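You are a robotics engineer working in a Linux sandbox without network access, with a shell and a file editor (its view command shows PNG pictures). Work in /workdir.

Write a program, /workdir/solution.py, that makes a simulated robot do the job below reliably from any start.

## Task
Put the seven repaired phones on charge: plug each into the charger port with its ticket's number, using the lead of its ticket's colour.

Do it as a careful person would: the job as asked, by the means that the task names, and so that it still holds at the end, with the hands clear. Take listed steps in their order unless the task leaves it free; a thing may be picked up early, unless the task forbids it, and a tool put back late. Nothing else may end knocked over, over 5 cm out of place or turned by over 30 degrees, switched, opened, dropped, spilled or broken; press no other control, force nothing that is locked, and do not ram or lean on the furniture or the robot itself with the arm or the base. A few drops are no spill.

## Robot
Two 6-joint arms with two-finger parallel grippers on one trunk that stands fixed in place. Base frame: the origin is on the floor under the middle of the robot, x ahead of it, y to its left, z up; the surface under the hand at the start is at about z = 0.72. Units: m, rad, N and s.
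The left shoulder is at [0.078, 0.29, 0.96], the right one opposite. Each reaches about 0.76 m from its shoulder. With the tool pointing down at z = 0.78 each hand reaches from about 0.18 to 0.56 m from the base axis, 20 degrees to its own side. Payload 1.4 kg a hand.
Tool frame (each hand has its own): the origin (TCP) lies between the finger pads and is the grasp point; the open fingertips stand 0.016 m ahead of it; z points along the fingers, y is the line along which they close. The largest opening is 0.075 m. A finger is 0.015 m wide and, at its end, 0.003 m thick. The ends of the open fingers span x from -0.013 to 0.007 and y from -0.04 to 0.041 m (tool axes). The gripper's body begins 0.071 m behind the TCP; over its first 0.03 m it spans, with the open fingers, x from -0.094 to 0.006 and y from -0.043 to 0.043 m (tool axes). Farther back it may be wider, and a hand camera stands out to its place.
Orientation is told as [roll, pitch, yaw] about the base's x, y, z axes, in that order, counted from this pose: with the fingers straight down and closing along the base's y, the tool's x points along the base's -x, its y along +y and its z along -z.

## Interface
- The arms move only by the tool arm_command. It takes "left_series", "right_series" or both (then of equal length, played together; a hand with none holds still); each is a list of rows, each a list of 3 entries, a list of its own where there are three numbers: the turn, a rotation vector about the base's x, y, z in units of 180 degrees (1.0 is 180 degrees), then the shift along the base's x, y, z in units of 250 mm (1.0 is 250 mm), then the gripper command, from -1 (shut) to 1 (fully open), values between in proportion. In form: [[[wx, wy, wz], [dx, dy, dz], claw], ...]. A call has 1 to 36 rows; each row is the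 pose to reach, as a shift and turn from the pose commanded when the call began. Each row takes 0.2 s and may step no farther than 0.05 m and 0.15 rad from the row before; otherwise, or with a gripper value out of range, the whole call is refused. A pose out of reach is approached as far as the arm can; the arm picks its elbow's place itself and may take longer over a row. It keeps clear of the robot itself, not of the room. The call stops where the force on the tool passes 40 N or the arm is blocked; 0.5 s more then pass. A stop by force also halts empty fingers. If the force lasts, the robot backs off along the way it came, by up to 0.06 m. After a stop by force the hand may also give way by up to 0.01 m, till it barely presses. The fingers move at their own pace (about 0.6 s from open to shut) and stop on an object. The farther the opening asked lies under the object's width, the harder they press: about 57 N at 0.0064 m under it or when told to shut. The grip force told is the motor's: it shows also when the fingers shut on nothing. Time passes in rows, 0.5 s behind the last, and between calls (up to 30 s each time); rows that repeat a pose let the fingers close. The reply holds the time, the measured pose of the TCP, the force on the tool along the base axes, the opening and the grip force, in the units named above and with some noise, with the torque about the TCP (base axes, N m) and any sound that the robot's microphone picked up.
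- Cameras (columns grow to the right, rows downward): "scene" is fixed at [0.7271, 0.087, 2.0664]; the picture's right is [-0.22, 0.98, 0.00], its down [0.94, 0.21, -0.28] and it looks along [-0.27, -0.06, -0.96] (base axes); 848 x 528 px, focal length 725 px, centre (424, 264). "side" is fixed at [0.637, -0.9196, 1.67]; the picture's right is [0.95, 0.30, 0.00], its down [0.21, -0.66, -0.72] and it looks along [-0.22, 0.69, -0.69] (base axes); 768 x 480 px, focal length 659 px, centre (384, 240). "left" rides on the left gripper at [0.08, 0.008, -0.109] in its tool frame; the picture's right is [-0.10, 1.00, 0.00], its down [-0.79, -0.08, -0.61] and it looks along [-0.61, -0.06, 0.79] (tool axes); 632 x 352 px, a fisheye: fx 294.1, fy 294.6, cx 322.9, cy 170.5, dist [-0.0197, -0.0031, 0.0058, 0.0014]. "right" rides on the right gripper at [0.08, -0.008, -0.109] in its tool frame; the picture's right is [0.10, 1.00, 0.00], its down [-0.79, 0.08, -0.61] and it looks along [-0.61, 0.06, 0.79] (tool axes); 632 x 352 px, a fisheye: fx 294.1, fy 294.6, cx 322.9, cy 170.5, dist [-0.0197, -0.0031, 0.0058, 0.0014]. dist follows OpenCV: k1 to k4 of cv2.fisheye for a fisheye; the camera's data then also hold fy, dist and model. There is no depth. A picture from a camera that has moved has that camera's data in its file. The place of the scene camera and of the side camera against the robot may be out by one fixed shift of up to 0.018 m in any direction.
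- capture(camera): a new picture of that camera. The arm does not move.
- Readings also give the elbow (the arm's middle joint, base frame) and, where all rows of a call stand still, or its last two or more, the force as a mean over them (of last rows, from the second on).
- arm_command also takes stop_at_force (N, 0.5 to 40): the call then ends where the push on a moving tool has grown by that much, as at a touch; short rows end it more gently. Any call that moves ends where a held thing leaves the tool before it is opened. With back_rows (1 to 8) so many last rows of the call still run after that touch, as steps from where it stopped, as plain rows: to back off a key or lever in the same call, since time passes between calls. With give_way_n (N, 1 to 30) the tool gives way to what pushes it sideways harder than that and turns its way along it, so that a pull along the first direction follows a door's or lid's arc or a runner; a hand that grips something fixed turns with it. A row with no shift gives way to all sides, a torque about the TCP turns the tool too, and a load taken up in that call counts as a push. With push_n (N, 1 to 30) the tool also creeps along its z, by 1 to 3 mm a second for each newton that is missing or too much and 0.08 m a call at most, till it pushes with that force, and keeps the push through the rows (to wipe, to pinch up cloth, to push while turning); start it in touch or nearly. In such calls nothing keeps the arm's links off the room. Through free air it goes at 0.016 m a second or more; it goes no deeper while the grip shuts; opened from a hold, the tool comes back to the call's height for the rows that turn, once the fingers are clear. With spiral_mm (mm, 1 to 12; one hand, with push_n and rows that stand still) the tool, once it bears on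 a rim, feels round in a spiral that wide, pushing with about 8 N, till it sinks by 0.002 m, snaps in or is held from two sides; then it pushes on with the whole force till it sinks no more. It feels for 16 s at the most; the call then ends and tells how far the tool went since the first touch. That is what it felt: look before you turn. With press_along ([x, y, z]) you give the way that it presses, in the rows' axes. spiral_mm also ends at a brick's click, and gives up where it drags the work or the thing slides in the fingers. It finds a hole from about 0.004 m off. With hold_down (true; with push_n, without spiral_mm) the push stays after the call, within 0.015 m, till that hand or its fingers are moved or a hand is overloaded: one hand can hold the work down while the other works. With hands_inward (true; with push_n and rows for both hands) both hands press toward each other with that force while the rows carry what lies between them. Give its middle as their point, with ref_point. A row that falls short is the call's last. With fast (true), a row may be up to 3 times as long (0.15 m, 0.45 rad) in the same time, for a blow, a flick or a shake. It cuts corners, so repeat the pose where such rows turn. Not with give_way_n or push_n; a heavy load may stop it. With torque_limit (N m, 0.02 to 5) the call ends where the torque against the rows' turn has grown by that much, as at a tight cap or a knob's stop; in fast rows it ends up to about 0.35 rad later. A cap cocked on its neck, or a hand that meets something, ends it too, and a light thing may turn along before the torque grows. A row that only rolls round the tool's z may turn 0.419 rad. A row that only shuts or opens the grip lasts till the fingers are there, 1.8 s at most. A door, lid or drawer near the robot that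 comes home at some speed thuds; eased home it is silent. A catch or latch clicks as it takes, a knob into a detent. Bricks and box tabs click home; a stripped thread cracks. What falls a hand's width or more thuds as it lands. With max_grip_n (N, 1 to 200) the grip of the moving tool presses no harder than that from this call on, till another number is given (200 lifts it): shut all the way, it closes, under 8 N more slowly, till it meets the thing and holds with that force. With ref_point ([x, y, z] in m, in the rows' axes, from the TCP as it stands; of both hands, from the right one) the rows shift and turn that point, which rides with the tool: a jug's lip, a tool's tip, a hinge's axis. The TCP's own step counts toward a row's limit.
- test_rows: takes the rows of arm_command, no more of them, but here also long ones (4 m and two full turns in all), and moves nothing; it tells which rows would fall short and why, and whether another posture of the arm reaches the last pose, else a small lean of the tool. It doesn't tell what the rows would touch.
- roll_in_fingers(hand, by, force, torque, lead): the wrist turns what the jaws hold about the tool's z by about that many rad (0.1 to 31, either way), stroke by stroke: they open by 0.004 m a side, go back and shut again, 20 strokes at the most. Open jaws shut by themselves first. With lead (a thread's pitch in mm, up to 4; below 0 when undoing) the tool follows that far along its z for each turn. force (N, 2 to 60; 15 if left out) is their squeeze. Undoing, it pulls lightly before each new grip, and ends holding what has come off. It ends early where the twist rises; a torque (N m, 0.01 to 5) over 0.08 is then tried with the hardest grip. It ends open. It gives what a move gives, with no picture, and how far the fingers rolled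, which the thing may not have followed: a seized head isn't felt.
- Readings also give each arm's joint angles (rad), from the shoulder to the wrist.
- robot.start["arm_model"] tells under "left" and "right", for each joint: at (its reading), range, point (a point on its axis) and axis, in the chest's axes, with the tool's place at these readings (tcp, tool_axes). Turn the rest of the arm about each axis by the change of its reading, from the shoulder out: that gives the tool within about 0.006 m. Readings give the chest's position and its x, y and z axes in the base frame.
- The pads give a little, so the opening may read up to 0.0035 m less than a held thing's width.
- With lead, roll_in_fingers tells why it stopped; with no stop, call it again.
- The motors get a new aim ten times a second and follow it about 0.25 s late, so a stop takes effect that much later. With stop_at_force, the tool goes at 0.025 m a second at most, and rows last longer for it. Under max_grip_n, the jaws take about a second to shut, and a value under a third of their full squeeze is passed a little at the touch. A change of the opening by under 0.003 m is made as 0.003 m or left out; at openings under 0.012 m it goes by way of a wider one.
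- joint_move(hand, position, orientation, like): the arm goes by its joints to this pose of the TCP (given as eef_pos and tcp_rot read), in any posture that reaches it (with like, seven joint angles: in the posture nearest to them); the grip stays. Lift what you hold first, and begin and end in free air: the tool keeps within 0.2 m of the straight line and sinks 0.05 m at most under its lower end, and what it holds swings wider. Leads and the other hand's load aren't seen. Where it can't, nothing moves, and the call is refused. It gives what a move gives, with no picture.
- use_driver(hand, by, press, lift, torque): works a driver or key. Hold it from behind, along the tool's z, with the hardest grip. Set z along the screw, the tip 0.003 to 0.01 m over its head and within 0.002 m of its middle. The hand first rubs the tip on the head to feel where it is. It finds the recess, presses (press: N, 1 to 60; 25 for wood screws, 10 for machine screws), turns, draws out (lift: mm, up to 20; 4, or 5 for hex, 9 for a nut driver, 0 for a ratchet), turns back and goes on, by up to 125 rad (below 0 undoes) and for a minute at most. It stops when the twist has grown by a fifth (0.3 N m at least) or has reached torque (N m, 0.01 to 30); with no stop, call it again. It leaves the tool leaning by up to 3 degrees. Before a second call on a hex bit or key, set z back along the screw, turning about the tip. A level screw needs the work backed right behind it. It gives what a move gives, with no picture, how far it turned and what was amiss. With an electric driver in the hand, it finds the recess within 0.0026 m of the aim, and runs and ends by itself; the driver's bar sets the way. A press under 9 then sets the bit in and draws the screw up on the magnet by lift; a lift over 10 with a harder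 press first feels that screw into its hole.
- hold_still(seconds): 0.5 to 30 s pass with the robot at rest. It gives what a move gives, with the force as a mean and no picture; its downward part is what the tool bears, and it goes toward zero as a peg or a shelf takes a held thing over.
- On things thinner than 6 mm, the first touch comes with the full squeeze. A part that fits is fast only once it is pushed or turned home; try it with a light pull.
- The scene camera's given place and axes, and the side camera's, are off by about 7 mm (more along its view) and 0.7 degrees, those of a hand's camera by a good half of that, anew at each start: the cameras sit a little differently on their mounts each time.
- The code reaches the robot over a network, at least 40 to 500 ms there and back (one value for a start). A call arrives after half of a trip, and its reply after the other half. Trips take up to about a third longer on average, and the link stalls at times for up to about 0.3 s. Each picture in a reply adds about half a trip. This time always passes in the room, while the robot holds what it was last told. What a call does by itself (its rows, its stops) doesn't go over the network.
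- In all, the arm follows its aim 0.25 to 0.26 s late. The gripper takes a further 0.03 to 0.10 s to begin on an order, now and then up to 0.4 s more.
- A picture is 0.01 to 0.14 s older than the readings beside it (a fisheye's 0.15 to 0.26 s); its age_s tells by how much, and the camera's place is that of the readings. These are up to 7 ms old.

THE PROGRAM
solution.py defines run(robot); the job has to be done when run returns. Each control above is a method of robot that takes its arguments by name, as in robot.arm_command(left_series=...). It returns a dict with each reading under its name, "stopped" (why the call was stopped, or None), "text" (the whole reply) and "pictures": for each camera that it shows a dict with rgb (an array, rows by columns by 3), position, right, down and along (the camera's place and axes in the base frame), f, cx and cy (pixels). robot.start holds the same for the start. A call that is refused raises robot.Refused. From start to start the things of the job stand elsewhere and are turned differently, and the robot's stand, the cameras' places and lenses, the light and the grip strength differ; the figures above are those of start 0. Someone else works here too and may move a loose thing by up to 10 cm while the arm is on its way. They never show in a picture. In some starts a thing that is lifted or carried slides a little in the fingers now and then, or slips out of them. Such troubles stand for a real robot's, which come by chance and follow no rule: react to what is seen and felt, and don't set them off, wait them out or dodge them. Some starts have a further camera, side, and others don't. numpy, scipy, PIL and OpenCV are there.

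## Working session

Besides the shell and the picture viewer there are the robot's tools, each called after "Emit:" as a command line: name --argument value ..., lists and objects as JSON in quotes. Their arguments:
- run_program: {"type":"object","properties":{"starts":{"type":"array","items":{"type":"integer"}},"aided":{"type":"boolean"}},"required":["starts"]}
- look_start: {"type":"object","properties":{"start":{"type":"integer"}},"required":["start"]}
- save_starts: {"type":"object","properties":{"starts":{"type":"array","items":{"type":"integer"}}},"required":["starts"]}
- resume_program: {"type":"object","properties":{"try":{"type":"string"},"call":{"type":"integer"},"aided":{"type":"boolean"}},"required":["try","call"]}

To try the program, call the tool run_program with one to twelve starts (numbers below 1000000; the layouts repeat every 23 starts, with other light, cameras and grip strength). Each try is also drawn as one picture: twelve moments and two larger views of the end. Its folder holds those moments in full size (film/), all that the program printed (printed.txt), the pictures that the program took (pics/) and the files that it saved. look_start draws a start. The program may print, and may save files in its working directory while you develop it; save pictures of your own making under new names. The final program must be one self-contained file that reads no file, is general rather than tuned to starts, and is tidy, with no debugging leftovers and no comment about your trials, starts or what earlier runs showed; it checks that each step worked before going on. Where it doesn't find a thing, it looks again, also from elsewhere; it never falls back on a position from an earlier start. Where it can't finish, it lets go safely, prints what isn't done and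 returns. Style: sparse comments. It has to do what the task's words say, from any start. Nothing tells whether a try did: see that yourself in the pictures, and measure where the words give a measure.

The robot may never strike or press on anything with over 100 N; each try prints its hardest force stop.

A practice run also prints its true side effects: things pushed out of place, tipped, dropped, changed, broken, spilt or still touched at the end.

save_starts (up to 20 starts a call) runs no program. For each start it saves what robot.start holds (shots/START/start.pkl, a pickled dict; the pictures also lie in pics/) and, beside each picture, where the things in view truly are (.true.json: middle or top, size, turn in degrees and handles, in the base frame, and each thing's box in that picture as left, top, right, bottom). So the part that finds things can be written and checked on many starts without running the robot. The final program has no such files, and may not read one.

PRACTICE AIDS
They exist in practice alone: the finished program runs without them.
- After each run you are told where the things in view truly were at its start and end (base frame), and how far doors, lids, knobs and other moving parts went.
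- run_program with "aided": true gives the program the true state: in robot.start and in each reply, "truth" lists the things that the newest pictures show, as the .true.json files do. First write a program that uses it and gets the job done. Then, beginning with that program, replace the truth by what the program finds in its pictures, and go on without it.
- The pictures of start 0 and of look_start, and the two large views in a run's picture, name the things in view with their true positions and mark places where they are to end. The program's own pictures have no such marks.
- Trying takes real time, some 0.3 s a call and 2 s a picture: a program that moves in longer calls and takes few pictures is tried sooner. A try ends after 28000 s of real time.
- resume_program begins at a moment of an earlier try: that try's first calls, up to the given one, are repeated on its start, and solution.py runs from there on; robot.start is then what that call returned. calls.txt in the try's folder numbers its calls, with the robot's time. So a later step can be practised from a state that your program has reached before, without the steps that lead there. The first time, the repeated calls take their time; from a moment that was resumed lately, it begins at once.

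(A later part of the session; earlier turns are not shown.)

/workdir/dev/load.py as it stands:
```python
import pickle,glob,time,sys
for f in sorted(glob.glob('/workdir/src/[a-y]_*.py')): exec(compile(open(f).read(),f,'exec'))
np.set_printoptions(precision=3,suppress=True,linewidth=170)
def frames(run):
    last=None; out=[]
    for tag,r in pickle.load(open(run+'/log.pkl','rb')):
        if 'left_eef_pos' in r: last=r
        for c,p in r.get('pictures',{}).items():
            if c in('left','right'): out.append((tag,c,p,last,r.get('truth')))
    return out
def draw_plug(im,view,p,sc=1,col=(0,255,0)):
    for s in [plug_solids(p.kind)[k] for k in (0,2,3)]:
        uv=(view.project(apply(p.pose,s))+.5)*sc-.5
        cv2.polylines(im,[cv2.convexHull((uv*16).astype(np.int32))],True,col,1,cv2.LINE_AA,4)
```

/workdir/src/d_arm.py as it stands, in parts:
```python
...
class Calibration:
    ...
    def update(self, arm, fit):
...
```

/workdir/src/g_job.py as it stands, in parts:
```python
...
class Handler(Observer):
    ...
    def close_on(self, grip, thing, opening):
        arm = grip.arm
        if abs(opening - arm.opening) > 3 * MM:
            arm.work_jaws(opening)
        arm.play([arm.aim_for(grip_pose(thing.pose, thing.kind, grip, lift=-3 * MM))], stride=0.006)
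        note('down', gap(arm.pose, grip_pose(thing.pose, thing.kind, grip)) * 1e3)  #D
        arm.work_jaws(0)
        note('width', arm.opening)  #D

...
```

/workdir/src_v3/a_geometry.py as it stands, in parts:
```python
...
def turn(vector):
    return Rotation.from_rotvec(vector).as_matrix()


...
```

Emit:
run_program --starts '[0,1,2,6,3,4]' --aided true

```text
start 0: the program ran to its end; ended at 1054 s after 450 calls; force stops 0; side effects: none; picture: runs/023_start0/film.png
truly, at the start (base frame, m): green lead middle [0.288, 0.076, 0.723]; wide green plug middle [0.422, 0.114, 0.724], turned -84.0 degrees; narrow green plug middle [0.404, 0.071, 0.723], turned -79.0 degrees; red lead middle [0.22, 0.374, 0.722]; wide red plug middle [0.358, 0.35, 0.724], turned -112.0 degrees; narrow red plug middle [0.318, 0.309, 0.724], turned -98.0 degrees; white lead middle [0.3, -0.048, 0.723]; wide white plug middle [0.419, -0.081, 0.724], turned -115.0 degrees; narrow white plug middle [0.407, -0.126, 0.723], turned -119.0 degrees; purple lead middle [0.265, -0.359, 0.722]; wide purple plug middle [0.383, -0.308, 0.724], turned -77.0 degrees; narrow purple plug middle [0.394, -0.355, 0.723], turned -77.0 degrees; yellow lead middle [0.309, -0.175, 0.722]; wide yellow plug middle [0.438, -0.183, 0.724], turned -104.0 degrees; narrow yellow plug middle [0.426, -0.229, 0.723], turned -104.0 degrees; blue lead middle [0.286, 0.268, 0.723]
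truly, at the end (base frame, m): green lead middle [0.316, 0.324, 0.728]; wide green plug middle [0.38, 0.376, 0.724], turned -91.0 degrees; narrow green plug middle [0.479, 0.34, 0.746], turned -90.0 degrees; red lead middle [0.318, 0.258, 0.727]; wide red plug middle [0.39, 0.267, 0.724], turned -117.0 degrees; narrow red plug middle [0.479, 0.258, 0.746], turned -90.0 degrees; white lead middle [0.379, 0.085, 0.734]; wide white plug middle [0.479, -0.007, 0.753], turned -90.0 degrees; narrow white plug middle [0.479, 0.176, 0.746], turned -90.0 degrees; purple lead middle [0.379, 0.0, 0.735]; wide purple plug middle [0.479, -0.091, 0.753], turned -90.0 degrees; narrow purple plug middle [0.479, 0.094, 0.746], turned -90.0 degrees; yellow lead middle [0.356, -0.148, 0.732]; wide yellow plug middle [0.478, -0.063, 0.753], turned -90.0 degrees; narrow yellow plug middle [0.479, -0.22, 0.746], turned -90.0 degrees; blue lead middle [0.355, -0.229, 0.734]
call cap
real 1875 s

start 1: the program ran to its end; ended at 1171 s after 450 calls; force stops 0; side effects: none; picture: runs/023_start1/film.png
truly, at the start (base frame, m): green lead middle [0.2, 0.175, 0.722]; wide green plug middle [0.321, 0.22, 0.724], turned -80.0 degrees; narrow green plug middle [0.327, 0.178, 0.724], turned -74.0 degrees; red lead middle [0.153, 0.412, 0.721]; wide red plug middle [0.277, 0.448, 0.724], turned -84.0 degrees; narrow red plug middle [0.281, 0.4, 0.723], turned -84.0 degrees; white lead middle [0.224, -0.042, 0.722]; wide white plug middle [0.351, -0.021, 0.724], turned -91.0 degrees; narrow white plug middle [0.35, -0.069, 0.723], turned -91.0 degrees; purple lead middle [0.186, -0.318, 0.722]; wide purple plug middle [0.284, -0.235, 0.724], turned -61.0 degrees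; narrow purple plug middle [0.308, -0.277, 0.723], turned -61.0 degrees; yellow lead middle [0.242, -0.166, 0.722]; wide yellow plug middle [0.371, -0.168, 0.724], turned -102.0 degrees; narrow yellow plug middle [0.361, -0.215, 0.723], turned -102.0 degrees; blue lead middle [0.256, 0.3, 0.722]
truly, at the end (base frame, m): green lead middle [0.27, 0.452, 0.727]; wide green plug middle [0.338, 0.44, 0.724], turned -131.0 degrees; narrow green plug middle [0.429, 0.44, 0.746], turned -90.0 degrees; red lead middle [0.273, 0.357, 0.727]; wide red plug middle [0.355, 0.383, 0.724], turned -105.0 degrees; narrow red plug middle [0.429, 0.358, 0.746], turned -90.0 degrees; white lead middle [0.329, 0.184, 0.734]; wide white plug middle [0.428, 0.093, 0.753], turned -91.0 degrees; narrow white plug middle [0.429, 0.276, 0.746], turned -90.0 degrees; purple lead middle [0.329, 0.101, 0.735]; wide purple plug middle [0.428, 0.009, 0.753], turned -91.0 degrees; narrow purple plug middle [0.429, 0.194, 0.746], turned -90.0 degrees; yellow lead middle [0.305, -0.045, 0.732]; wide yellow plug middle [0.428, 0.037, 0.753], turned -90.0 degrees; narrow yellow plug middle [0.429, -0.12, 0.746], turned -90.0 degrees; blue lead middle [0.305, -0.131, 0.733]
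call cap
real 2074 s

start 2: the program ran to its end; ended at 1299 s after 450 calls; force stops 0; side effects: charge green lead a is still touched; picture: runs/023_start2/film.png
truly, at the start (base frame, m): green lead middle [0.339, 0.097, 0.723]; wide green plug middle [0.447, 0.168, 0.724], turned -68.0 degrees; narrow green plug middle [0.465, 0.123, 0.723], turned -67.0 degrees; red lead middle [0.317, 0.309, 0.722]; wide red plug middle [0.421, 0.385, 0.724], turned -65.0 degrees; narrow red plug middle [0.442, 0.342, 0.723], turned -66.0 degrees; white lead middle [0.352, -0.051, 0.723]; wide white plug middle [0.472, -0.067, 0.724], turned -110.0 degrees; narrow white plug middle [0.472, -0.116, 0.723], turned -111.0 degrees; purple lead middle [0.373, -0.338, 0.722]; wide purple plug middle [0.49, -0.284, 0.724], turned -76.0 degrees; narrow purple plug middle [0.502, -0.331, 0.723], turned -76.0 degrees; yellow lead middle [0.368, -0.213, 0.722]; wide yellow plug middle [0.488, -0.166, 0.724], turned -79.0 degrees; narrow yellow plug middle [0.497, -0.214, 0.723], turned -80.0 degrees; blue lead middle [0.323, 0.277, 0.723]
truly, at the end (base frame, m): green lead middle [0.367, 0.381, 0.727]; wide green plug middle [0.438, 0.422, 0.724], turned -99.0 degrees; narrow green plug middle [0.529, 0.39, 0.746], turned -90.0 degrees; red lead middle [0.509, 0.122, 0.758]; wide red plug middle [0.529, 0.015, 0.753], turned -90.0 degrees; narrow red plug middle [0.528, 0.307, 0.746], turned -87.0 degrees; white lead middle [0.442, 0.071, 0.739]; wide white plug middle [0.528, 0.043, 0.753], turned 90.0 degrees; narrow white plug middle [0.511, 0.067, 0.743], turned -168.0 degrees; purple lead middle [0.43, 0.05, 0.73]; wide purple plug middle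 [0.528, -0.041, 0.753], turned -90.0 degrees; narrow purple plug middle [0.528, 0.144, 0.743], turned -89.0 degrees; yellow lead middle [0.405, -0.096, 0.732]; wide yellow plug middle [0.528, -0.013, 0.753], turned -90.0 degrees; narrow yellow plug middle [0.529, -0.17, 0.746], turned -90.0 degrees; blue lead middle [0.405, -0.179, 0.733]
call cap
real 2505 s

start 6: the program ran to its end; ended at 1100 s after 450 calls; force stops 0; side effects: charge red lead c is still touched; picture: runs/023_start6/film.png
truly, at the start (base frame, m): green lead middle [0.331, -0.053, 0.722]; wide green plug middle [0.438, 0.018, 0.724], turned -65.0 degrees; narrow green plug middle [0.454, -0.019, 0.723], turned -73.0 degrees; red lead middle [0.351, 0.241, 0.723]; wide red plug middle [0.475, 0.271, 0.724], turned -89.0 degrees; narrow red plug middle [0.481, 0.222, 0.724], turned -90.0 degrees; white lead middle [0.3, -0.245, 0.723]; wide white plug middle [0.427, -0.206, 0.724], turned -81.0 degrees; narrow white plug middle [0.424, -0.25, 0.723], turned -84.0 degrees; purple lead middle [0.336, -0.487, 0.722]; wide purple plug middle [0.45, -0.425, 0.724], turned -72.0 degrees; narrow purple plug middle [0.464, -0.471, 0.723], turned -72.0 degrees; yellow lead middle [0.359, -0.317, 0.723]; wide yellow plug middle [0.488, -0.322, 0.724], turned -104.0 degrees; narrow yellow plug middle [0.478, -0.369, 0.723], turned -104.0 degrees; blue lead middle [0.38, 0.216, 0.724]
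truly, at the end (base frame, m): green lead middle [0.369, 0.237, 0.726]; wide green plug middle [0.445, 0.27, 0.724], turned -101.0 degrees; narrow green plug middle [0.529, 0.24, 0.746], turned -90.0 degrees; red lead middle [0.347, 0.192, 0.729]; wide red plug middle [0.427, 0.179, 0.725], turned -123.0 degrees; narrow red plug middle [0.5, 0.157, 0.749], turned -90.0 degrees; white lead middle [0.389, 0.083, 0.726]; wide white plug middle [0.484, 0.178, 0.724], turned -63.0 degrees; narrow white plug middle [0.529, 0.076, 0.746], turned -90.0 degrees; purple lead middle [0.37, -0.025, 0.728]; wide purple plug middle [0.431, 0.061, 0.724], turned -67.0 degrees; narrow purple plug middle [0.529, -0.006, 0.746], turned -90.0 degrees; yellow lead middle [0.384, -0.313, 0.727]; wide yellow plug middle [0.456, -0.253, 0.724], turned 141.0 degrees; narrow yellow plug middle [0.529, -0.32, 0.746], turned 90.0 degrees; blue lead middle [0.365, -0.407, 0.728]
call cap
real 1902 s

start 3: the program ran to its end; ended at 1103 s after 450 calls; force stops 0; side effects: none; picture: runs/023_start3/film.png
truly, at the start (base frame, m): green lead middle [0.246, 0.122, 0.724]; wide green plug middle [0.379, 0.13, 0.724], turned -88.0 degrees; narrow green plug middle [0.365, 0.086, 0.723], turned -98.0 degrees; red lead middle [0.196, 0.37, 0.722]; wide red plug middle [0.323, 0.343, 0.724], turned -113.0 degrees; narrow red plug middle [0.304, 0.299, 0.723], turned -113.0 degrees; white lead middle [0.211, -0.098, 0.723]; wide white plug middle [0.343, -0.079, 0.724], turned -90.0 degrees; narrow white plug middle [0.332, -0.125, 0.723], turned -96.0 degrees; purple lead middle [0.263, -0.416, 0.722]; wide purple plug middle [0.385, -0.373, 0.724], turned -81.0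 degrees; narrow purple plug middle [0.392, -0.421, 0.723], turned -81.0 degrees; yellow lead middle [0.21, -0.186, 0.723]; wide yellow plug middle [0.337, -0.19, 0.724], turned -100.0 degrees; narrow yellow plug middle [0.329, -0.237, 0.723], turned -100.0 degrees; blue lead middle [0.256, 0.146, 0.723]
truly, at the end (base frame, m): green lead middle [0.382, 0.151, 0.751]; wide green plug middle [0.357, 0.034, 0.735], turned -70.0 degrees; narrow green plug middle [0.429, 0.339, 0.746], turned -89.0 degrees; red lead middle [0.346, 0.108, 0.744]; wide red plug middle [0.429, -0.035, 0.753], turned -90.0 degrees; narrow red plug middle [0.429, 0.258, 0.746], turned -90.0 degrees; white lead middle [0.331, 0.084, 0.731]; wide white plug middle [0.428, -0.007, 0.753], turned -90.0 degrees; narrow white plug middle [0.428, 0.176, 0.746], turned -89.0 degrees; purple lead middle [0.331, 0.0, 0.733]; wide purple plug middle [0.428, -0.091, 0.753], turned -90.0 degrees; narrow purple plug middle [0.429, 0.094, 0.746], turned -90.0 degrees; yellow lead middle [0.306, -0.148, 0.732]; wide yellow plug middle [0.428, -0.063, 0.753], turned -90.0 degrees; narrow yellow plug middle [0.429, -0.22, 0.746], turned -90.0 degrees; blue lead middle [0.306, -0.23, 0.733]
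call cap
real 2003 s

start 4: the program ran to its end; ended at 939 s after 391 calls; force stops 0; side effects: none; picture: runs/023_start4/film.png
truly, at the start (base frame, m): green lead middle [0.277, 0.012, 0.722]; wide green plug middle [0.395, 0.063, 0.724], turned -78.0 degrees; narrow green plug middle [0.406, 0.016, 0.723], turned -78.0 degrees; red lead middle [0.326, 0.251, 0.722]; wide red plug middle [0.424, 0.335, 0.724], turned -60.0 degrees; narrow red plug middle [0.448, 0.293, 0.723], turned -60.0 degrees; white lead middle [0.269, -0.229, 0.723]; wide white plug middle [0.395, -0.17, 0.724], turned -76.0 degrees; narrow white plug middle [0.388, -0.228, 0.724], turned -71.0 degrees; purple lead middle [0.291, -0.456, 0.722]; wide purple plug middle [0.415, -0.421, 0.724], turned -85.0 degrees; narrow purple plug middle [0.42, -0.468, 0.723], turned -85.0 degrees; yellow lead middle [0.315, -0.306, 0.723]; wide yellow plug middle [0.436, -0.266, 0.724], turned -80.0 degrees; narrow yellow plug middle [0.445, -0.314, 0.723], turned -83.0 degrees; blue lead middle [0.287, 0.127, 0.722]
truly, at the end (base frame, m): green lead middle [0.392, 0.13, 0.746]; wide green plug middle [0.479, -0.029, 0.753], turned -90.0 degrees; narrow green plug middle [0.479, 0.29, 0.746], turned -90.0 degrees; red lead middle [0.396, 0.06, 0.748]; wide red plug middle [0.479, -0.085, 0.753], turned -90.0 degrees; narrow red plug middle [0.479, 0.208, 0.746], turned -90.0 degrees; white lead middle [0.379, 0.036, 0.734]; wide white plug middle [0.478, -0.057, 0.753], turned -90.0 degrees; narrow white plug middle [0.478, 0.126, 0.746], turned -90.0 degrees; purple lead middle [0.379, -0.05, 0.735]; wide purple plug middle [0.478, -0.141, 0.753], turned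 -90.0 degrees; narrow purple plug middle [0.479, 0.044, 0.746], turned -90.0 degrees; yellow lead middle [0.355, -0.196, 0.732]; wide yellow plug middle [0.478, -0.113, 0.753], turned -90.0 degrees; narrow yellow plug middle [0.479, -0.27, 0.746], turned -90.0 degrees; blue lead middle [0.355, -0.279, 0.733]
real 1801 s
```

```bash
cd /workdir; python3 dev/sm.py runs/023_*
```

```text
# runs/023_start0 | 18 P@-40 nr>-8,-42 | 35 Y@-14 nr.+ | 55 O@-30 nr nr!UNCLEAR | 66 G@20 nl>-8,18 | 83 O@-30 nr.+ | 106 B@5 nl>-9,3 | 124 B@-22 nr.+ | 147 R@34 nl.+ | 167 G@42 nl.+ | 186 W@26 nl.+ | 205 P@6 nr>-8,4 | 222 P@18 nl.+ | 242 Y wr>-8,-11 | 257 Y wr.+ | 274 P wr wr.+ | 293 B wr wr>-8,-19 | 309 B wr>-8,-19 | 323 B wr>-8,-19 | 337 B wr>-8,-19 | 351 B wr>-8,-19 | 365 B wr>-8,-19 | 379 B wr>-8,-19 | 393 B wr>-8,-19 | 407 B wr.+ | 424 W wl wl.+ | 444 O wr END 450
# runs/023_start1 | 18 O@-40 nr>-8,-42 | 37 B@2 nl>-8,0 | 55 R@34 nlL-10>-8,32 | 73 R@34 nl.+ | 93 G@42 nl>-8,40 | 111 G@42 nl.+ | 129 W@26 nl!SLID>-8,24 | 148 Y@-14 nr.+ | 170 B@-22 nr nr.+ | 194 P@6 nr!WAY | 200 W@26 wl wl!WAY | 209 P@2 wrL0>-9,4 | 229 O@-30 nr.+ | 248 W@26 251:CABLE-Wn>-10,24 | 265 W@26 nl........+ | 295 P@18 nl.+ | 315 Y wl wl.+ | 334 P wl wlL12!WAY | 342 P wlL12x>-8,18 | 357 P wl.+ | 376 B wr wr.+ | 396 W wl wlL12>-8,28 | 413 W wl.+ | 431 O wr wr.+ END 448
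# runs/023_start2 | 18 B@24 nl>-5,22 | 36 R@34 nl.+ | 56 G@42 nl.+ | 77 P@-40 nr>-8,-42 | 95 O@-30 nr.+ | 116 B@-3 nl>-10,-5 | 133 W@26!REACH | 136 W@26 wl>-8,28 | 156 Y@-14 nr.+ | 179 B@-22 nr.+ | 198 W@26 nl nl.+ | 219 P@6 nr>-8,4 | 236 P@18 nl>-8,16 | 255 P@18 nl.+ | 273 Y wr.+ | 291 P wl wl.+ | 311 B wr.+ | 329 W wl wl.....+ | 356 O wr>-8,-28 | 371 O wr>-8,-28 | 385 O wr.+ | 402 R wl wl........+ | 444 G wl END 450
# runs/023_start3 | 18 P@-40 nr>-8,-42 | 35 O@-30 nr.+ | 57 B@7 nl>-8,5 | 75 R@34 nlL0>-8,32(STOP92  row 7 (row 7) | 93 G@42 nl.+ | 114 R@34 nl.+ | 132 W@26 nlL12>-8,24 | 151 Y@-14 nr.+ | 169 W@26 nl....+ | 193 B@-22 nr.+ | 213 P@18!REACH | 215 P@18!REACH | 217 P@18 219:CABLE-Pn!CALONE | 225 P@18 nrx.+ | 244 Y wr.+ | 261 P wr wr.+ | 280 B wr wr..+ | 301 W wl wl.+ | 323 O wr wr.+ | 343 R wl wlL12>-8,36 | 361 R wl.+ | 378 G wl wl!SLID>-8,7 | 397 G wlx wrx wlx wrx!UNCLEAR | 408 G 411:CABLE-Gw!CALONE | 418 G wl wr wr!UNCLEAR | 429 G wlx wrx wrx wlL0x!UNCLEAR | 439 G 441:CABLE-Gw!CALONE | 447 G wl wr END 449
# runs/023_start4 | 18 P@-40 nr>-8,-42 | 35 O@-30 nr.+ | 57 B@1 nr>-8,-1 | 77 R@34 nl.+ | 95 G@42 nl.+ | 116 W@17 nr>-8,15 | 135 Y@-14 nr.+ | 153 B@-22 nr.+ | 174 W@26 nl..+ | 195 P@18 nr.+ | 215 Y wr.+ | 232 P wr wr wr wr!UNCLEAR | 240 P wrx wrx wrx wrx!UNCLEAR | 248 P 251:CABLE-Pw>-10,20 | 262 P wr.+ | 280 B wr wr.+ | 301 W wl wl.+ | 322 O wr.+ | 340 R wl.+ | 359 G wl.+ END 390
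# runs/023_start6 | 18 B@26 nl>-11,24 | 36 R@34 nl!NOTFOUND | 48 P@-40 nr>-8,-42 | 66 O@-30 nr.+ | 87 R@34 wl wl wl wl!UNCLEAR | 104 W@5 nr>-8,3 | 123 Y@-14 nr.+ | 144 B@-22 nr>-8,-24 | 163 R@34 nl!NOTFOUND | 175 B@-22 nr nr.+ | 198 R@34 wl wl wl wl!UNCLEAR | 215 W@26 nr>-11,24 | 234 W@26 nl.+ | 254 R@34 nl!NOTFOUND | 266 R@34 wl wl wl wl!UNCLEAR | 282 R@34 284:CABLE-Rn>-15,33 | 298 R@34 nl!WAY | 304 G@42 nl.+ | 323 P@18 nr.+ | 343 R@34 wl!WAY | 350 R@34 352:CABLE-Rn>-14,33 | 366 R@34 nl nl nl!UNCLEAR | 394 R@34 wl!WAY | 400 R@34 402:CABLE-Rn>-15,33 | 416 R@34 nl!WAY | 422 R@34 wl>-8,36 | 439 R@34 nl END 450
```

View /workdir/runs/023_start4/film.png

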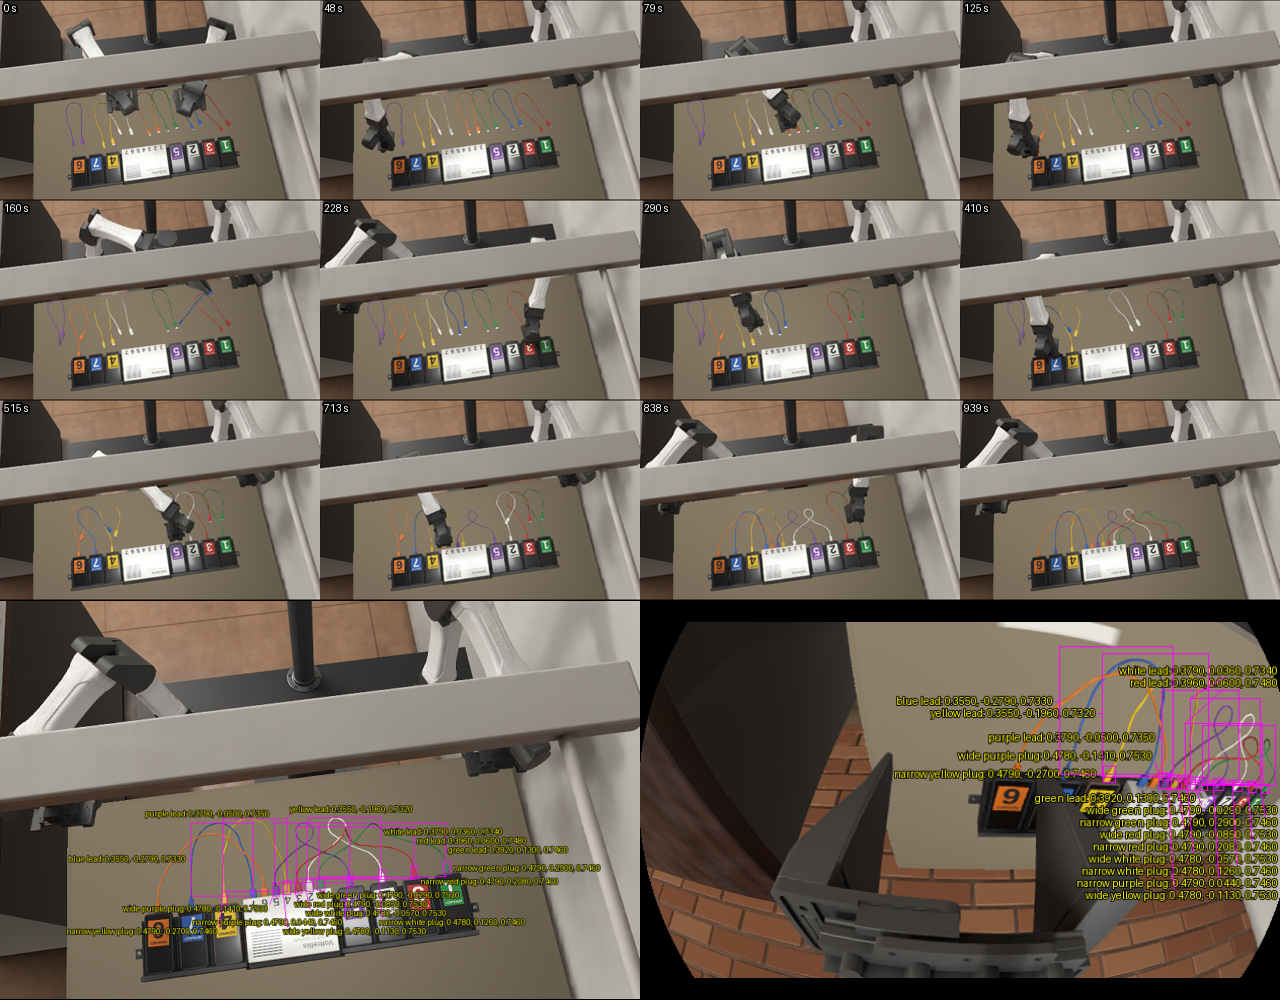

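```bash
cd /workdir; cat > dev/p.sh <<'E'
#!/bin/bash
# p.sh run from to [colour]
awk -v a=$2 -v b=$3 '$1>=a && $1<=b' /workdir/runs/$1/notes.txt | grep -v -E ' (look|clutter|port) ' | awk -v c="$4" '$2!="plug" || $3==c' | sed -E 's/\[\(.*//; s/ +/ /g; s/([0-9]\.[0-9][0-9])[0-9]+/\1/g' | cut -c1-150; echo
E
chmod +x dev/p.sh; sed -i "s/note('width', arm.opening)/note('width', arm.opening * 1e3)/" src/g_job.py; grep -E '^(2[4-9][0-9]|3[0-9][0-9]|4[01][0-9]) (held|down)' runs/023_start0/notes.txt; dev/p.sh 023_start0 55 66 orange; dev/p.sh 023_start4 232 240 purple;  dev/p.sh 023_start3 213 232 purple
```

```text
248 down [-3.04  3.25  0.4  -0.21  0.32 -0.17]
250 held 0.7817 6.391 [ 0.6 -0.2  0. ]mm 0.02284 0.8643 True
262 down [-4.01 -0.89 -6.85  0.55  0.53 -0.22]
264 held 0.7857 6.175 [-1.  0.  0.]mm 0.03646 0.8757 False
281 down [ 4.6  -4.64 -1.61 -0.68  2.28  1.33]
283 held 1.708 3.567 [-1.5  0.4  0. ]mm 0.1028 0.8729 False
300 down [ 1.77  5.05  1.07 -0.26 -0.5   0.31]
302 held 1.618 10.3 [-2.8 -0.8  0. ]mm 0.03946 0.8829 False
314 down [-4.48  1.84 -5.99  0.35  0.01  0.43]
316 held 0.8969 6.702 [-0.8 -0.   0. ]mm 0.02219 0.8724 False
328 down [ 0.29 -1.4  -0.8   1.79  0.16  0.01]
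330 held 0.8647 7.515 [-1.6 -0.1  0. ]mm 0.03377 0.8687 False
342 down [-4.76 -1.07 -2.96  0.58  0.67  0.28]
344 held 1.016 7.805 [-1.2 -0.   0. ]mm 0.03375 0.8704 False
356 down [-2.48 -4.34  3.83  1.69  0.44  0.45]
358 held 0.865 6.453 [-1.4 -0.   0. ]mm 0.03063 0.8733 False
370 down [-1.72 -1.46  0.86  1.7   1.58  0.54]
372 held 0.9221 7.833 [-1.4 -0.   0. ]mm 0.03279 0.8699 False
384 down [ 1.05 -0.94 -0.58  1.18  1.47  0.21]
386 held 0.8688 7.267 [-1.5 -0.   0. ]mm 0.03534 0.8717 False
398 down [ 1.5  -0.45  1.11  0.83  0.03  0.28]
400 held 1.012 7.202 [-1.7 -0.   0. ]mm 0.03369 0.8725 False
412 down [-2.72 -4.01 -0.88  1.83  0.22  0.47]
414 held 1.014 5.685 [-0.5 -0.   0. ]mm 0.02998 0.8724 False
55 #### turn orange -0.29 0 
55 == pick orange narrow right 25 False True
57 plug orange wide [-97.8 71.3]mm -13.23 0.01 0.95 2
57 plug orange narrow [-138.4 70.4]mm -162 0.19 0.97 2
60 plug orange wide [-98.2 71.5]mm -13.24 0.00 1 2
60 plug orange narrow [-136.9 69.8]mm 6.92 0.11 1 2
60 == pick orange narrow right 25 False True
63 plug orange wide [-97.5 71.3]mm -13.14 0.01 0.96 2
63 plug orange narrow [-137.7 70.4]mm -163 0.19 0.99 2
66 plug orange wide [-98.4 71.4]mm -13.16 0.00 0.98 2
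66 plug orange narrow [-137.2 69.7]mm 6.60 0.10 0.99 2
66 !! TROUBLE orange - it could not be made out
66 #### turn green 0.2 0 
66 == pick green narrow left 25 False True

232 #### turn purple None 0 {}
232 == pick purple wide right 25 False True
234 plug purple wide [-95.9 149.6]mm -29.84 0.08 0.99 1
234 == pick purple wide right 25 False True
236 plug purple wide [-96.6 150.3]mm 149.6 0.08 0.99 1
236 == pick purple wide right 25 False True
238 plug purple wide [-101.6 152.6]mm -26.72 0.11 0.99 1
238 == pick purple wide right 25 False True
240 plug purple wide [-96.7 150.1]mm 150.4 0.08 1 1
240 !! TROUBLE purple - it could not be made out
240 #### turn purple None 1 {}
240 == pick purple wide right 25 False False

213 #### turn purple 0.17 0 
215 plug purple narrow [ -83.7 -421.6]mm 7.04 0.01 1 2
215 plug purple wide [-120.1 -397.7]mm 3.46 0.00 0.99 2
215 !! TROUBLE purple - it lies out of reach
215 #### turn purple 0.17 1 
217 plug purple narrow [ -83.5 -421.7]mm 7.43 0.01 1 2
217 plug purple wide [-119.8 -397.9]mm 3.91 0.01 1 2
217 !! TROUBLE purple - it lies out of reach
217 #### turn purple 0.17 2 
219 == cable purple narrow right 12 True [ -77.5 -420.7]mm 0.00 14
222 down [-6.07 -0.36 -2.82 -0.26 -3.14 5.4 ]
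223 width 0
223 !! TROUBLE purple - the fingers did not close on its cable alone
225 #### turn purple 0.17 3 
225 == pick purple narrow right 25 False False
227 plug purple narrow [ -83.2 -422.5]mm 7.85 0.01 0.99 2
227 plug purple wide [-119.6 -398. ]mm 4.69 0.03 1 2
229 close 0.02 0.13 0.99
230 down [ 2.86 1.6 -1.5 -0.48 -1.92 -0.2 ]
231 width 0.01
232 held 0.82 4.50 [-0.4 -0.1 0. ]mm 0.03 0.81 True
```

```bash
cd /workdir; python3 dev/vn.py v/a.png 2.6 4 125 110 runs/023_start0 57n 60n 314n 316 runs/023_start4 234n 236n runs/023_start6 38n 90n; grep -E '^(29[3-9]|30[0-2]|31[0-6]) ' runs/023_start0/notes.txt | grep -v '####' | cut -c1-120
```

```text
293 == pick blue wide right 25 False True
295 look right 196 0.8559 [-0.11 -2.29  1.9  -0.35  0.62  0.49]
295 plug blue wide [-114.  -150.5]mm 15.82 0.01346 0.9994 1
295 == pick blue wide right 25 False True
297 look right 183 0.8026 [-2.69 -0.16 -2.95 -0.39 -0.35  0.7 ]
297 plug blue wide [-113.8 -150.5]mm 15.95 0.01451 1 1
299 look right 168 0.785 [-2.51  0.24 -1.61  0.2  -0.34  0.73]
299 close 0.01975 0.0944 0.9952
299 clutter [-4.2 -2.4]
300 down [ 1.77  5.05  1.07 -0.26 -0.5   0.31]
301 width 0.0153
302 look right 149 0.6804 [-2.66 -0.41  0.23  0.46 -0.53  1.02]
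302 held 1.618 10.3 [-2.8 -0.8  0. ]mm 0.03946 0.8829 False
311 look right 200 0.8696 [ 1.01 -1.99 -1.05 -0.09 -0.22  0.46]
311 plug blue wide [ -81.7 -194.6]mm 1.11 0.01106 0.9911 1
313 look right 163 0.803 [ 0.26 -1.04  1.87  0.3   0.52  1.04]
313 close 0.0112 0.07932 0.9973
313 clutter [-4.2 -2.4]
314 down [-4.48  1.84 -5.99  0.35  0.01  0.43]
315 width 0.0153
316 look right 138 0.7225 [ 0.37 -0.79  1.8   0.4   0.48  1.52]
316 held 0.8969 6.702 [-0.8 -0.   0. ]mm 0.02219 0.8724 False
```

View /workdir/v/a.png

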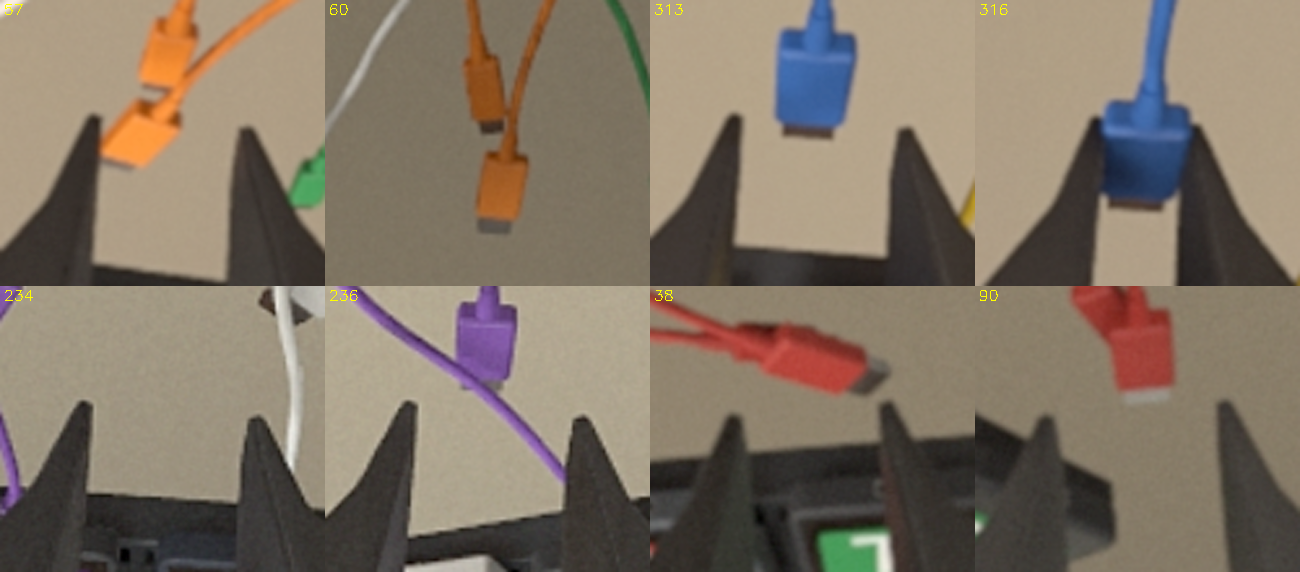

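```bash
cd /workdir; dev/p.sh 023_start2 329 356 white; dev/p.sh 023_start2 402 444 red; dev/p.sh 023_start3 378 397 green; ls runs/023_start2/film
```

```text
329 #### turn white None 0 {}
329 == pick white wide left 25 False True
332 plug white wide [-93.6 258.6]mm 34.44 0.16 0.99 1
332 == pick white wide left 25 False True
334 plug white wide [-92.9 257.8]mm 32.69 0.11 1 1
336 close 0.19 0.27 0.99
338 down [ -0.55 -10.07 -3. 2.64 -2.03 0.7 ]
339 width 0.01
340 held 1.38 4.70 [0.8 0.5 0. ]mm 0.05 0.88 False
343 hold 0.01 [ 0.3 -0. 0.6]mm 0.07 0.65 [ 0.2 -0. 0.5]mm pitch -1.72 0.07
344 near [-4.4 -1. 0.2]mm
345 touch [-1.3 0.8 -0.4]mm
346 try [-1.3 0. -1.2]mm [-1.4 1.4 -4.7]mm [0. 0.5 0. ]mm
347 try [-1.4 0. -1.9]mm [-1.2 2. -5.3]mm [ 0. -0.2 1.5]mm
348 try [-1.4 0.8 -1.2]mm [-1.4 1.9 -1.5]mm [ 0. -1.2 3. ]mm
349 try [-1.4 -0.8 -1.2]mm [-1.6 1.2 -2. ]mm [ 0. -1.7 3.2]mm
350 try [-1.6 0. -0.3]mm [ 2.8 -0.3 3.9]mm [ 0. -2.7 3.5]mm
351 push 15 [ 3.1 -0.5 4.1]mm
352 push 18 [ 4. -0.6 4.3]mm
353 heard: snap
353 push 21 [ 7.5 -0.8 4.3]mm
356 #### turn orange None 0 {}
356 == pick orange wide right 25 False True

402 #### turn red None 0 {}
402 == pick red wide left 25 False True
405 plug red wide [-94.8 316.9]mm -38.59 0.08 1 1
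405 == pick red wide left 25 False True
407 plug red wide [-94.7 317.2]mm -38.97 0.06 0.99 1
409 close 0.07 0.13 1
410 down [-4.82 -7.45 -4.33 2.56 -1.34 2.2 ]
411 width 0.01
412 held 2.83 0.61 [ 5.4 -4.2 0. ]mm 0.06 0.92 False
415 hold 0.01 [-0.1 0. -0.1]mm 0.07 0.89 [-0.1 0. -0.1]mm pitch -2.46 0.07
416 near [-6. -4.7 -0.1]mm
417 touch [ 3.8 -2.8 3.2]mm
418 try [3.8 0. 1.4]mm [ 4.3 -1.9 0.4]mm [ 0. 3.5 -1.1]mm
419 push 15 [ 4. -2.1 -1.8]mm
420 try [3.8 0. 0.7]mm [ 6.3 -0. 0.9]mm [0. 4.6 0.4]mm
421 push 15 [ 6.3 -0.1 0.6]mm
422 push 18 [7. 0.4 0.5]mm
423 push 21 [6.5 0.9 0.1]mm
424 push 24 [7.2 0.6 0.3]mm
425 try [3.8 0.8 1.4]mm [4.1 2.4 2.2]mm [0. 4.3 0.6]mm
426 push 15 [ 4.3 2.5 -0.2]mm
427 try [ 3.8 -0.8 1.4]mm [4.2 2.8 2.1]mm [0. 3.4 1.4]mm
428 push 15 [ 4.4 2.8 -0. ]mm
429 try [3.8 0. 2.4]mm [4.3 3.6 3.7]mm [0. 1.9 2.1]mm
430 push 15 [4.1 4.2 3.5]mm
431 try [ 3.8 0. -0.6]mm [ 4.5 3.4 -1.7]mm [0. 0.4 1.5]mm
432 push 15 [ 4.2 3.3 -3.5]mm
434 hold 0.01 [-0.3 -0. -0.5]mm 0.01 0.89 [-0.3 -0. -0.5]mm pitch -0.23 0.00
435 near [-5.5 -0.7 2.4]mm
436 touch [4.5 1. 4. ]mm
437 try [4. 0. 1.5]mm [ 4.9 0.4 -0.8]mm [ 0. 0.2 -3.1]mm
438 push 15 [ 4.9 0.3 -2.5]mm
439 try [4. 0. 0.8]mm [ 7.5 2.2 -0.4]mm [ 0. 0. -1.6]mm
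440 push 15 [ 7.8 2.4 -1. ]mm
441 heard: snap
441 push 18 [13.6 2.2 -0.7]mm
444 #### turn green None 0 {}
444 == pick green wide left 25 False True

378 #### turn green None 0 {}
378 == pick green wide left 25 False True
380 plug green wide [-101.2 403.7]mm -37.4 0.09 1 1
380 == pick green wide left 25 False True
382 plug green wide [-101.3 404.4]mm -37.55 0.04 1 1
384 close 0.04 0.12 0.99
385 down [-2.3 1.1 3.65 1.5 -0.08 -0.23]
386 width 0.01
387 held -0.00 2.29 [ 2.2 -1.7 0. ]mm 0.11 0.87 False
390 hold 0.01 [-0.5 0. -0.8]mm 0.38 0.85 [-1.9 0. -3.3]mm pitch 14.32 0.28
390 !! TROUBLE green - it slid in the fingers
393 put [-85. 66.7]mm 0
397 #### turn green None 1 {}
397 == pick green wide left 25 False False

00_0s.png
01_52s.png
02_95s.png
03_140s.png
04_201s.png
05_290s.png
06_452s.png
07_633s.png
08_829s.png
09_971s.png
10_1137s.png
11_1299s.png
```

View /workdir/runs/023_start2/film.png

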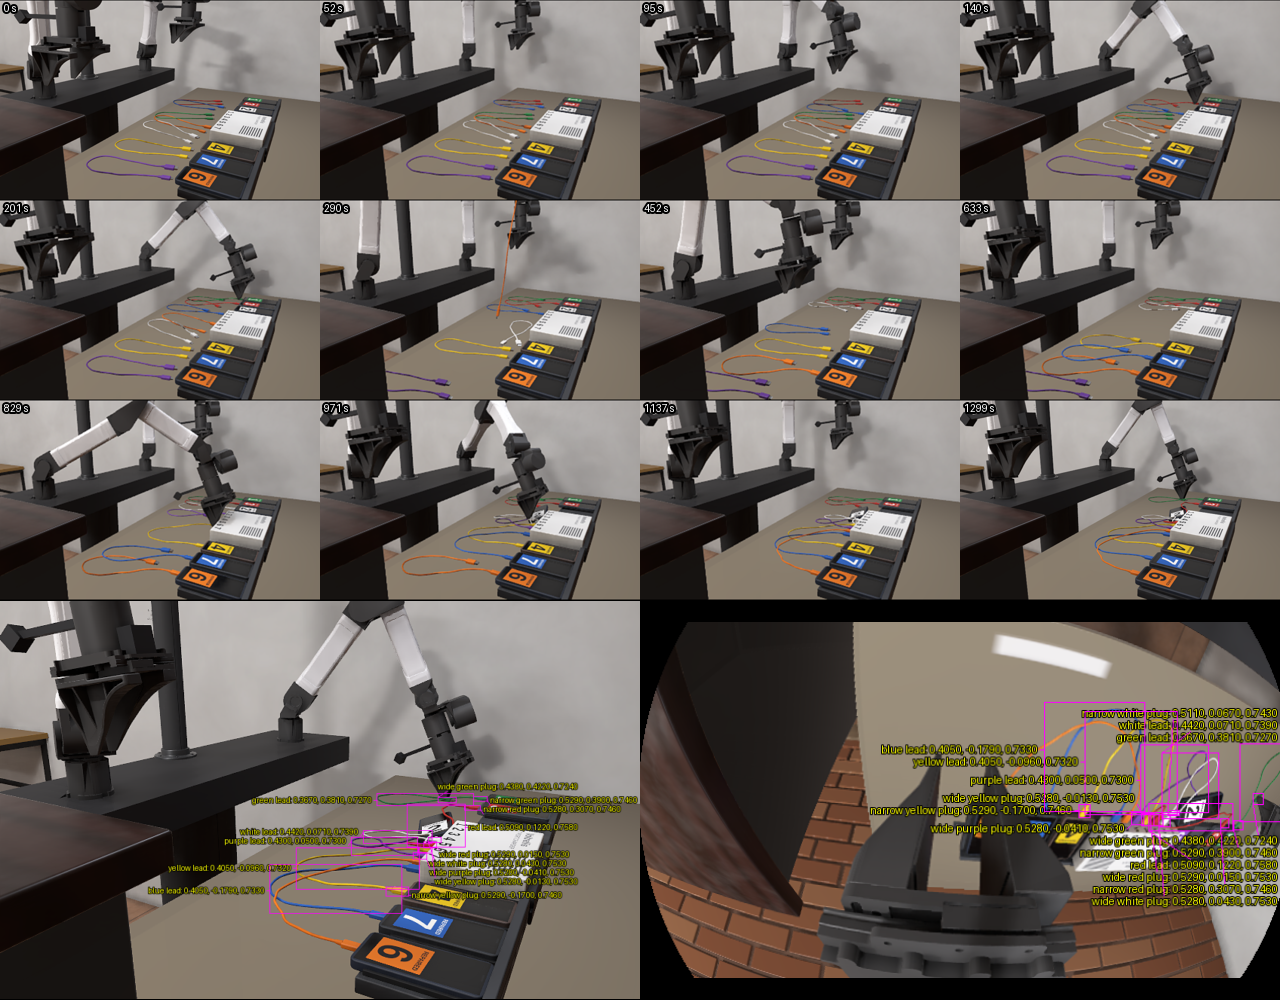

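```bash
cd /workdir; cat dev/raw.py; python3 dev/raw.py v/a.png 2 1 runs/023_start2 332 336 340 343 407 415
```

```text
# raw.py out cols scale run calls... : whole looks, turned so that the rack is on top
import sys
exec(open('/workdir/dev/vn.py').read().split("if __name__")[0])
ims=[]
for a in sys.argv[4:]:
    if a.startswith('runs'): V=views_of(a); continue
    c=min(V,key=lambda k:abs(k-int(a))); im=cv2.resize(V[c]['rgb'][290::-1,-40:40:-1,::-1].copy(),None,fx=float(sys.argv[3]),fy=float(sys.argv[3]),interpolation=cv2.INTER_AREA)
    cv2.putText(im,str(c),(3,14),0,.5,(0,255,255),1); ims.append(im)
cv2.imwrite(sys.argv[1],tile(ims,int(sys.argv[2])))
```

View /workdir/v/a.png

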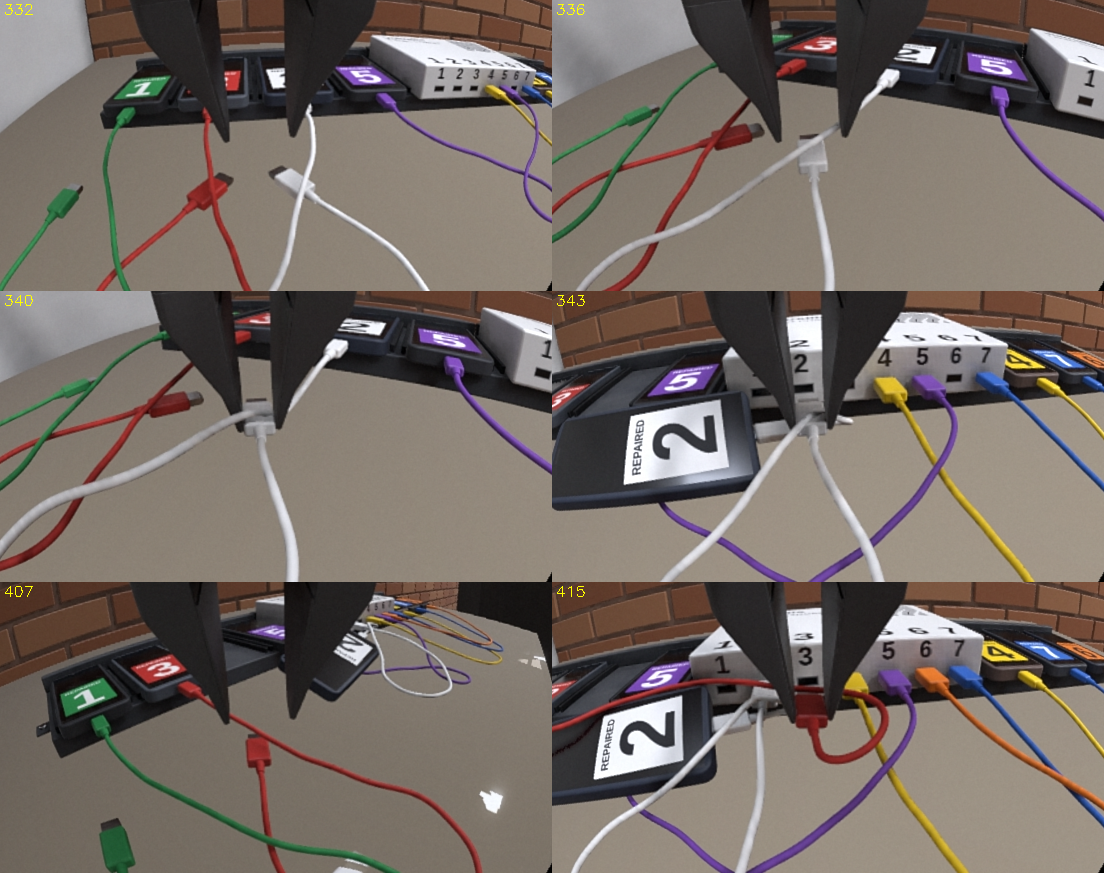

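```bash
cd /workdir; cat > dev/land.py <<'E'
# where the far plug lay when next seen after a lead was let down
import sys,re
PY=dict(green=.402,red=.3203,white=.2387,purple=.157,yellow=-.157,blue=-.2387,orange=-.3203)
for run in sys.argv[1:]:
    pend={}; out=[]; turn=None
    for l in open(run+'/notes.txt'):
        w=l.split()
        if w[1]=='####': turn=dict(c=w[3],sort=w[4]!='None',n=int(w[0]))
        elif w[1]=='==' and turn: turn.update(kind=w[4],side=w[5][0],how=w[2])
        elif w[1]=='put' and turn['sort']: v=re.findall(r'-?\d+\.?\d*',l.split('[')[1]); pend[turn['c']]=(turn,float(v[1]),'put')
        elif w[1]=='heard:' and 'snap' in l and turn['sort']: pend[turn['c']]=(turn,PY[turn['c']]*1e3,'IN')
        elif w[1]=='plug' and w[2] in pend and w[3]!=pend[w[2]][0]['kind']:
            t,y,how=pend.pop(w[2]); v=[float(x) for x in re.findall(r'-?\d+\.?\d*',l.split('[')[1])]
            out.append('%d%s%s%s@%d:%s x%d y%+d h%d'%(t['n'],t['c'][0].upper(),t['kind'][0] if t['how']=='pick' else 'C',t['side'],y/10,how,v[0],v[1]-y,v[2]))
    print(run[5:],' | '.join(out))
E
python3 dev/land.py runs/023_*
```

```text
023_start0 18Pnr@-42:put x-102 y+55 h20 | 66Gnl@17:put x-116 y+21 h-3 | 106Bnl@2:put x-112 y+48 h15 | 205Pnr@3:put x-109 y-1 h-21 | 35Ynr@-15:IN x-98 y+31 h-14 | 222Pnl@15:IN x-118 y+17 h-16 | 124Bnr@-23:IN x-114 y+88 h15 | 186Wnl@23:IN x-117 y+30 h0 | 83Onr@-32:IN x-100 y+26 h-13
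023_start1 55Rnl@32:put x-63 y+23 h0 | 37Bnl@0:put x-110 y+33 h24 | 93Gnl@40:put x-115 y+11 h-1 | 18Onr@-42:put x-111 y+34 h11 | 129Wnl@23:put x-107 y+79 h43 | 248WCl@23:put x-94 y+48 h42 | 209Pwr@4:put x-75 y-30 h-8 | 148Ynr@-15:IN x-49 y+45 h2 | 295Pnl@15:IN x-116 y+20 h-3 | 170Bnr@-23:IN x-130 y+84 h62 | 265Wnl@23:IN x-110 y+25 h6 | 229Onr@-32:IN x-91 y+7 h-19
023_start2 18Bnl@21:put x-124 y+11 h-21 | 77Pnr@-42:put x-118 y+37 h9 | 116Bnl@-5:put x-118 y+36 h11 | 136Wwl@28:put x-126 y-57 h-27 | 219Pnr@3:put x-109 y+2 h-13 | 236Pnl@15:put x-135 y+0 h-21 | 156Ynr@-15:IN x-107 y+46 h0 | 255Pnl@15:IN x-99 y+9 h-23 | 179Bnr@-23:IN x-103 y+49 h8 | 198Wnl@23:IN x-93 y+19 h34 | 95Onr@-32:IN x-106 y+50 h4 | 36Rnl@32:IN x-94 y-3 h-38 | 56Gnl@40:IN x-102 y+32 h-9
023_start3 18Pnr@-42:put x-119 y+24 h2 | 75Rnl@32:put x-88 y+26 h2 | 57Bnl@4:put x-116 y+30 h19 | 132Wnl@23:put x-103 y+26 h8 | 151Ynr@-15:IN x-103 y+35 h7 | 225Pnr@15:IN x-88 y+89 h40 | 193Bnr@-23:IN x-108 y+90 h14 | 169Wnl@23:IN x-115 y+7 h-42 | 35Onr@-32:IN x-91 y+9 h-24 | 114Rnl@32:IN x-110 y+36 h20 | 93Gnl@40:IN x-101 y+1 h-37
023_start4 18Pnr@-42:put x-124 y+17 h-4 | 57Bnr@-1:put x-123 y+33 h1 | 116Wnr@14:put x-109 y+40 h18 | 135Ynr@-15:IN x-96 y+24 h-20 | 195Pnr@15:IN x-95 y-7 h-29 | 153Bnr@-23:IN x-122 y+95 h36 | 174Wnl@23:IN x-112 y+2 h-36 | 35Onr@-32:IN x-96 y+11 h-25 | 77Rnl@32:IN x-106 y+35 h-4 | 95Gnl@40:IN x-102 y+24 h-13
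023_start6 18Bnl@23:put x-87 y+16 h0 | 48Pnr@-42:put x-111 y+47 h15 | 104Wnr@2:put x-124 y+18 h-7 | 144Bnr@-23:put x-82 y+0 h-14 | 215Wnr@23:put x-108 y+26 h12 | 282RCl@33:put x-144 y+7 h9 | 350RCl@33:put x-156 y+0 h-28 | 400RCl@33:put x-161 y-7 h-30 | 422Rwl@36:put x-105 y-27 h12
```

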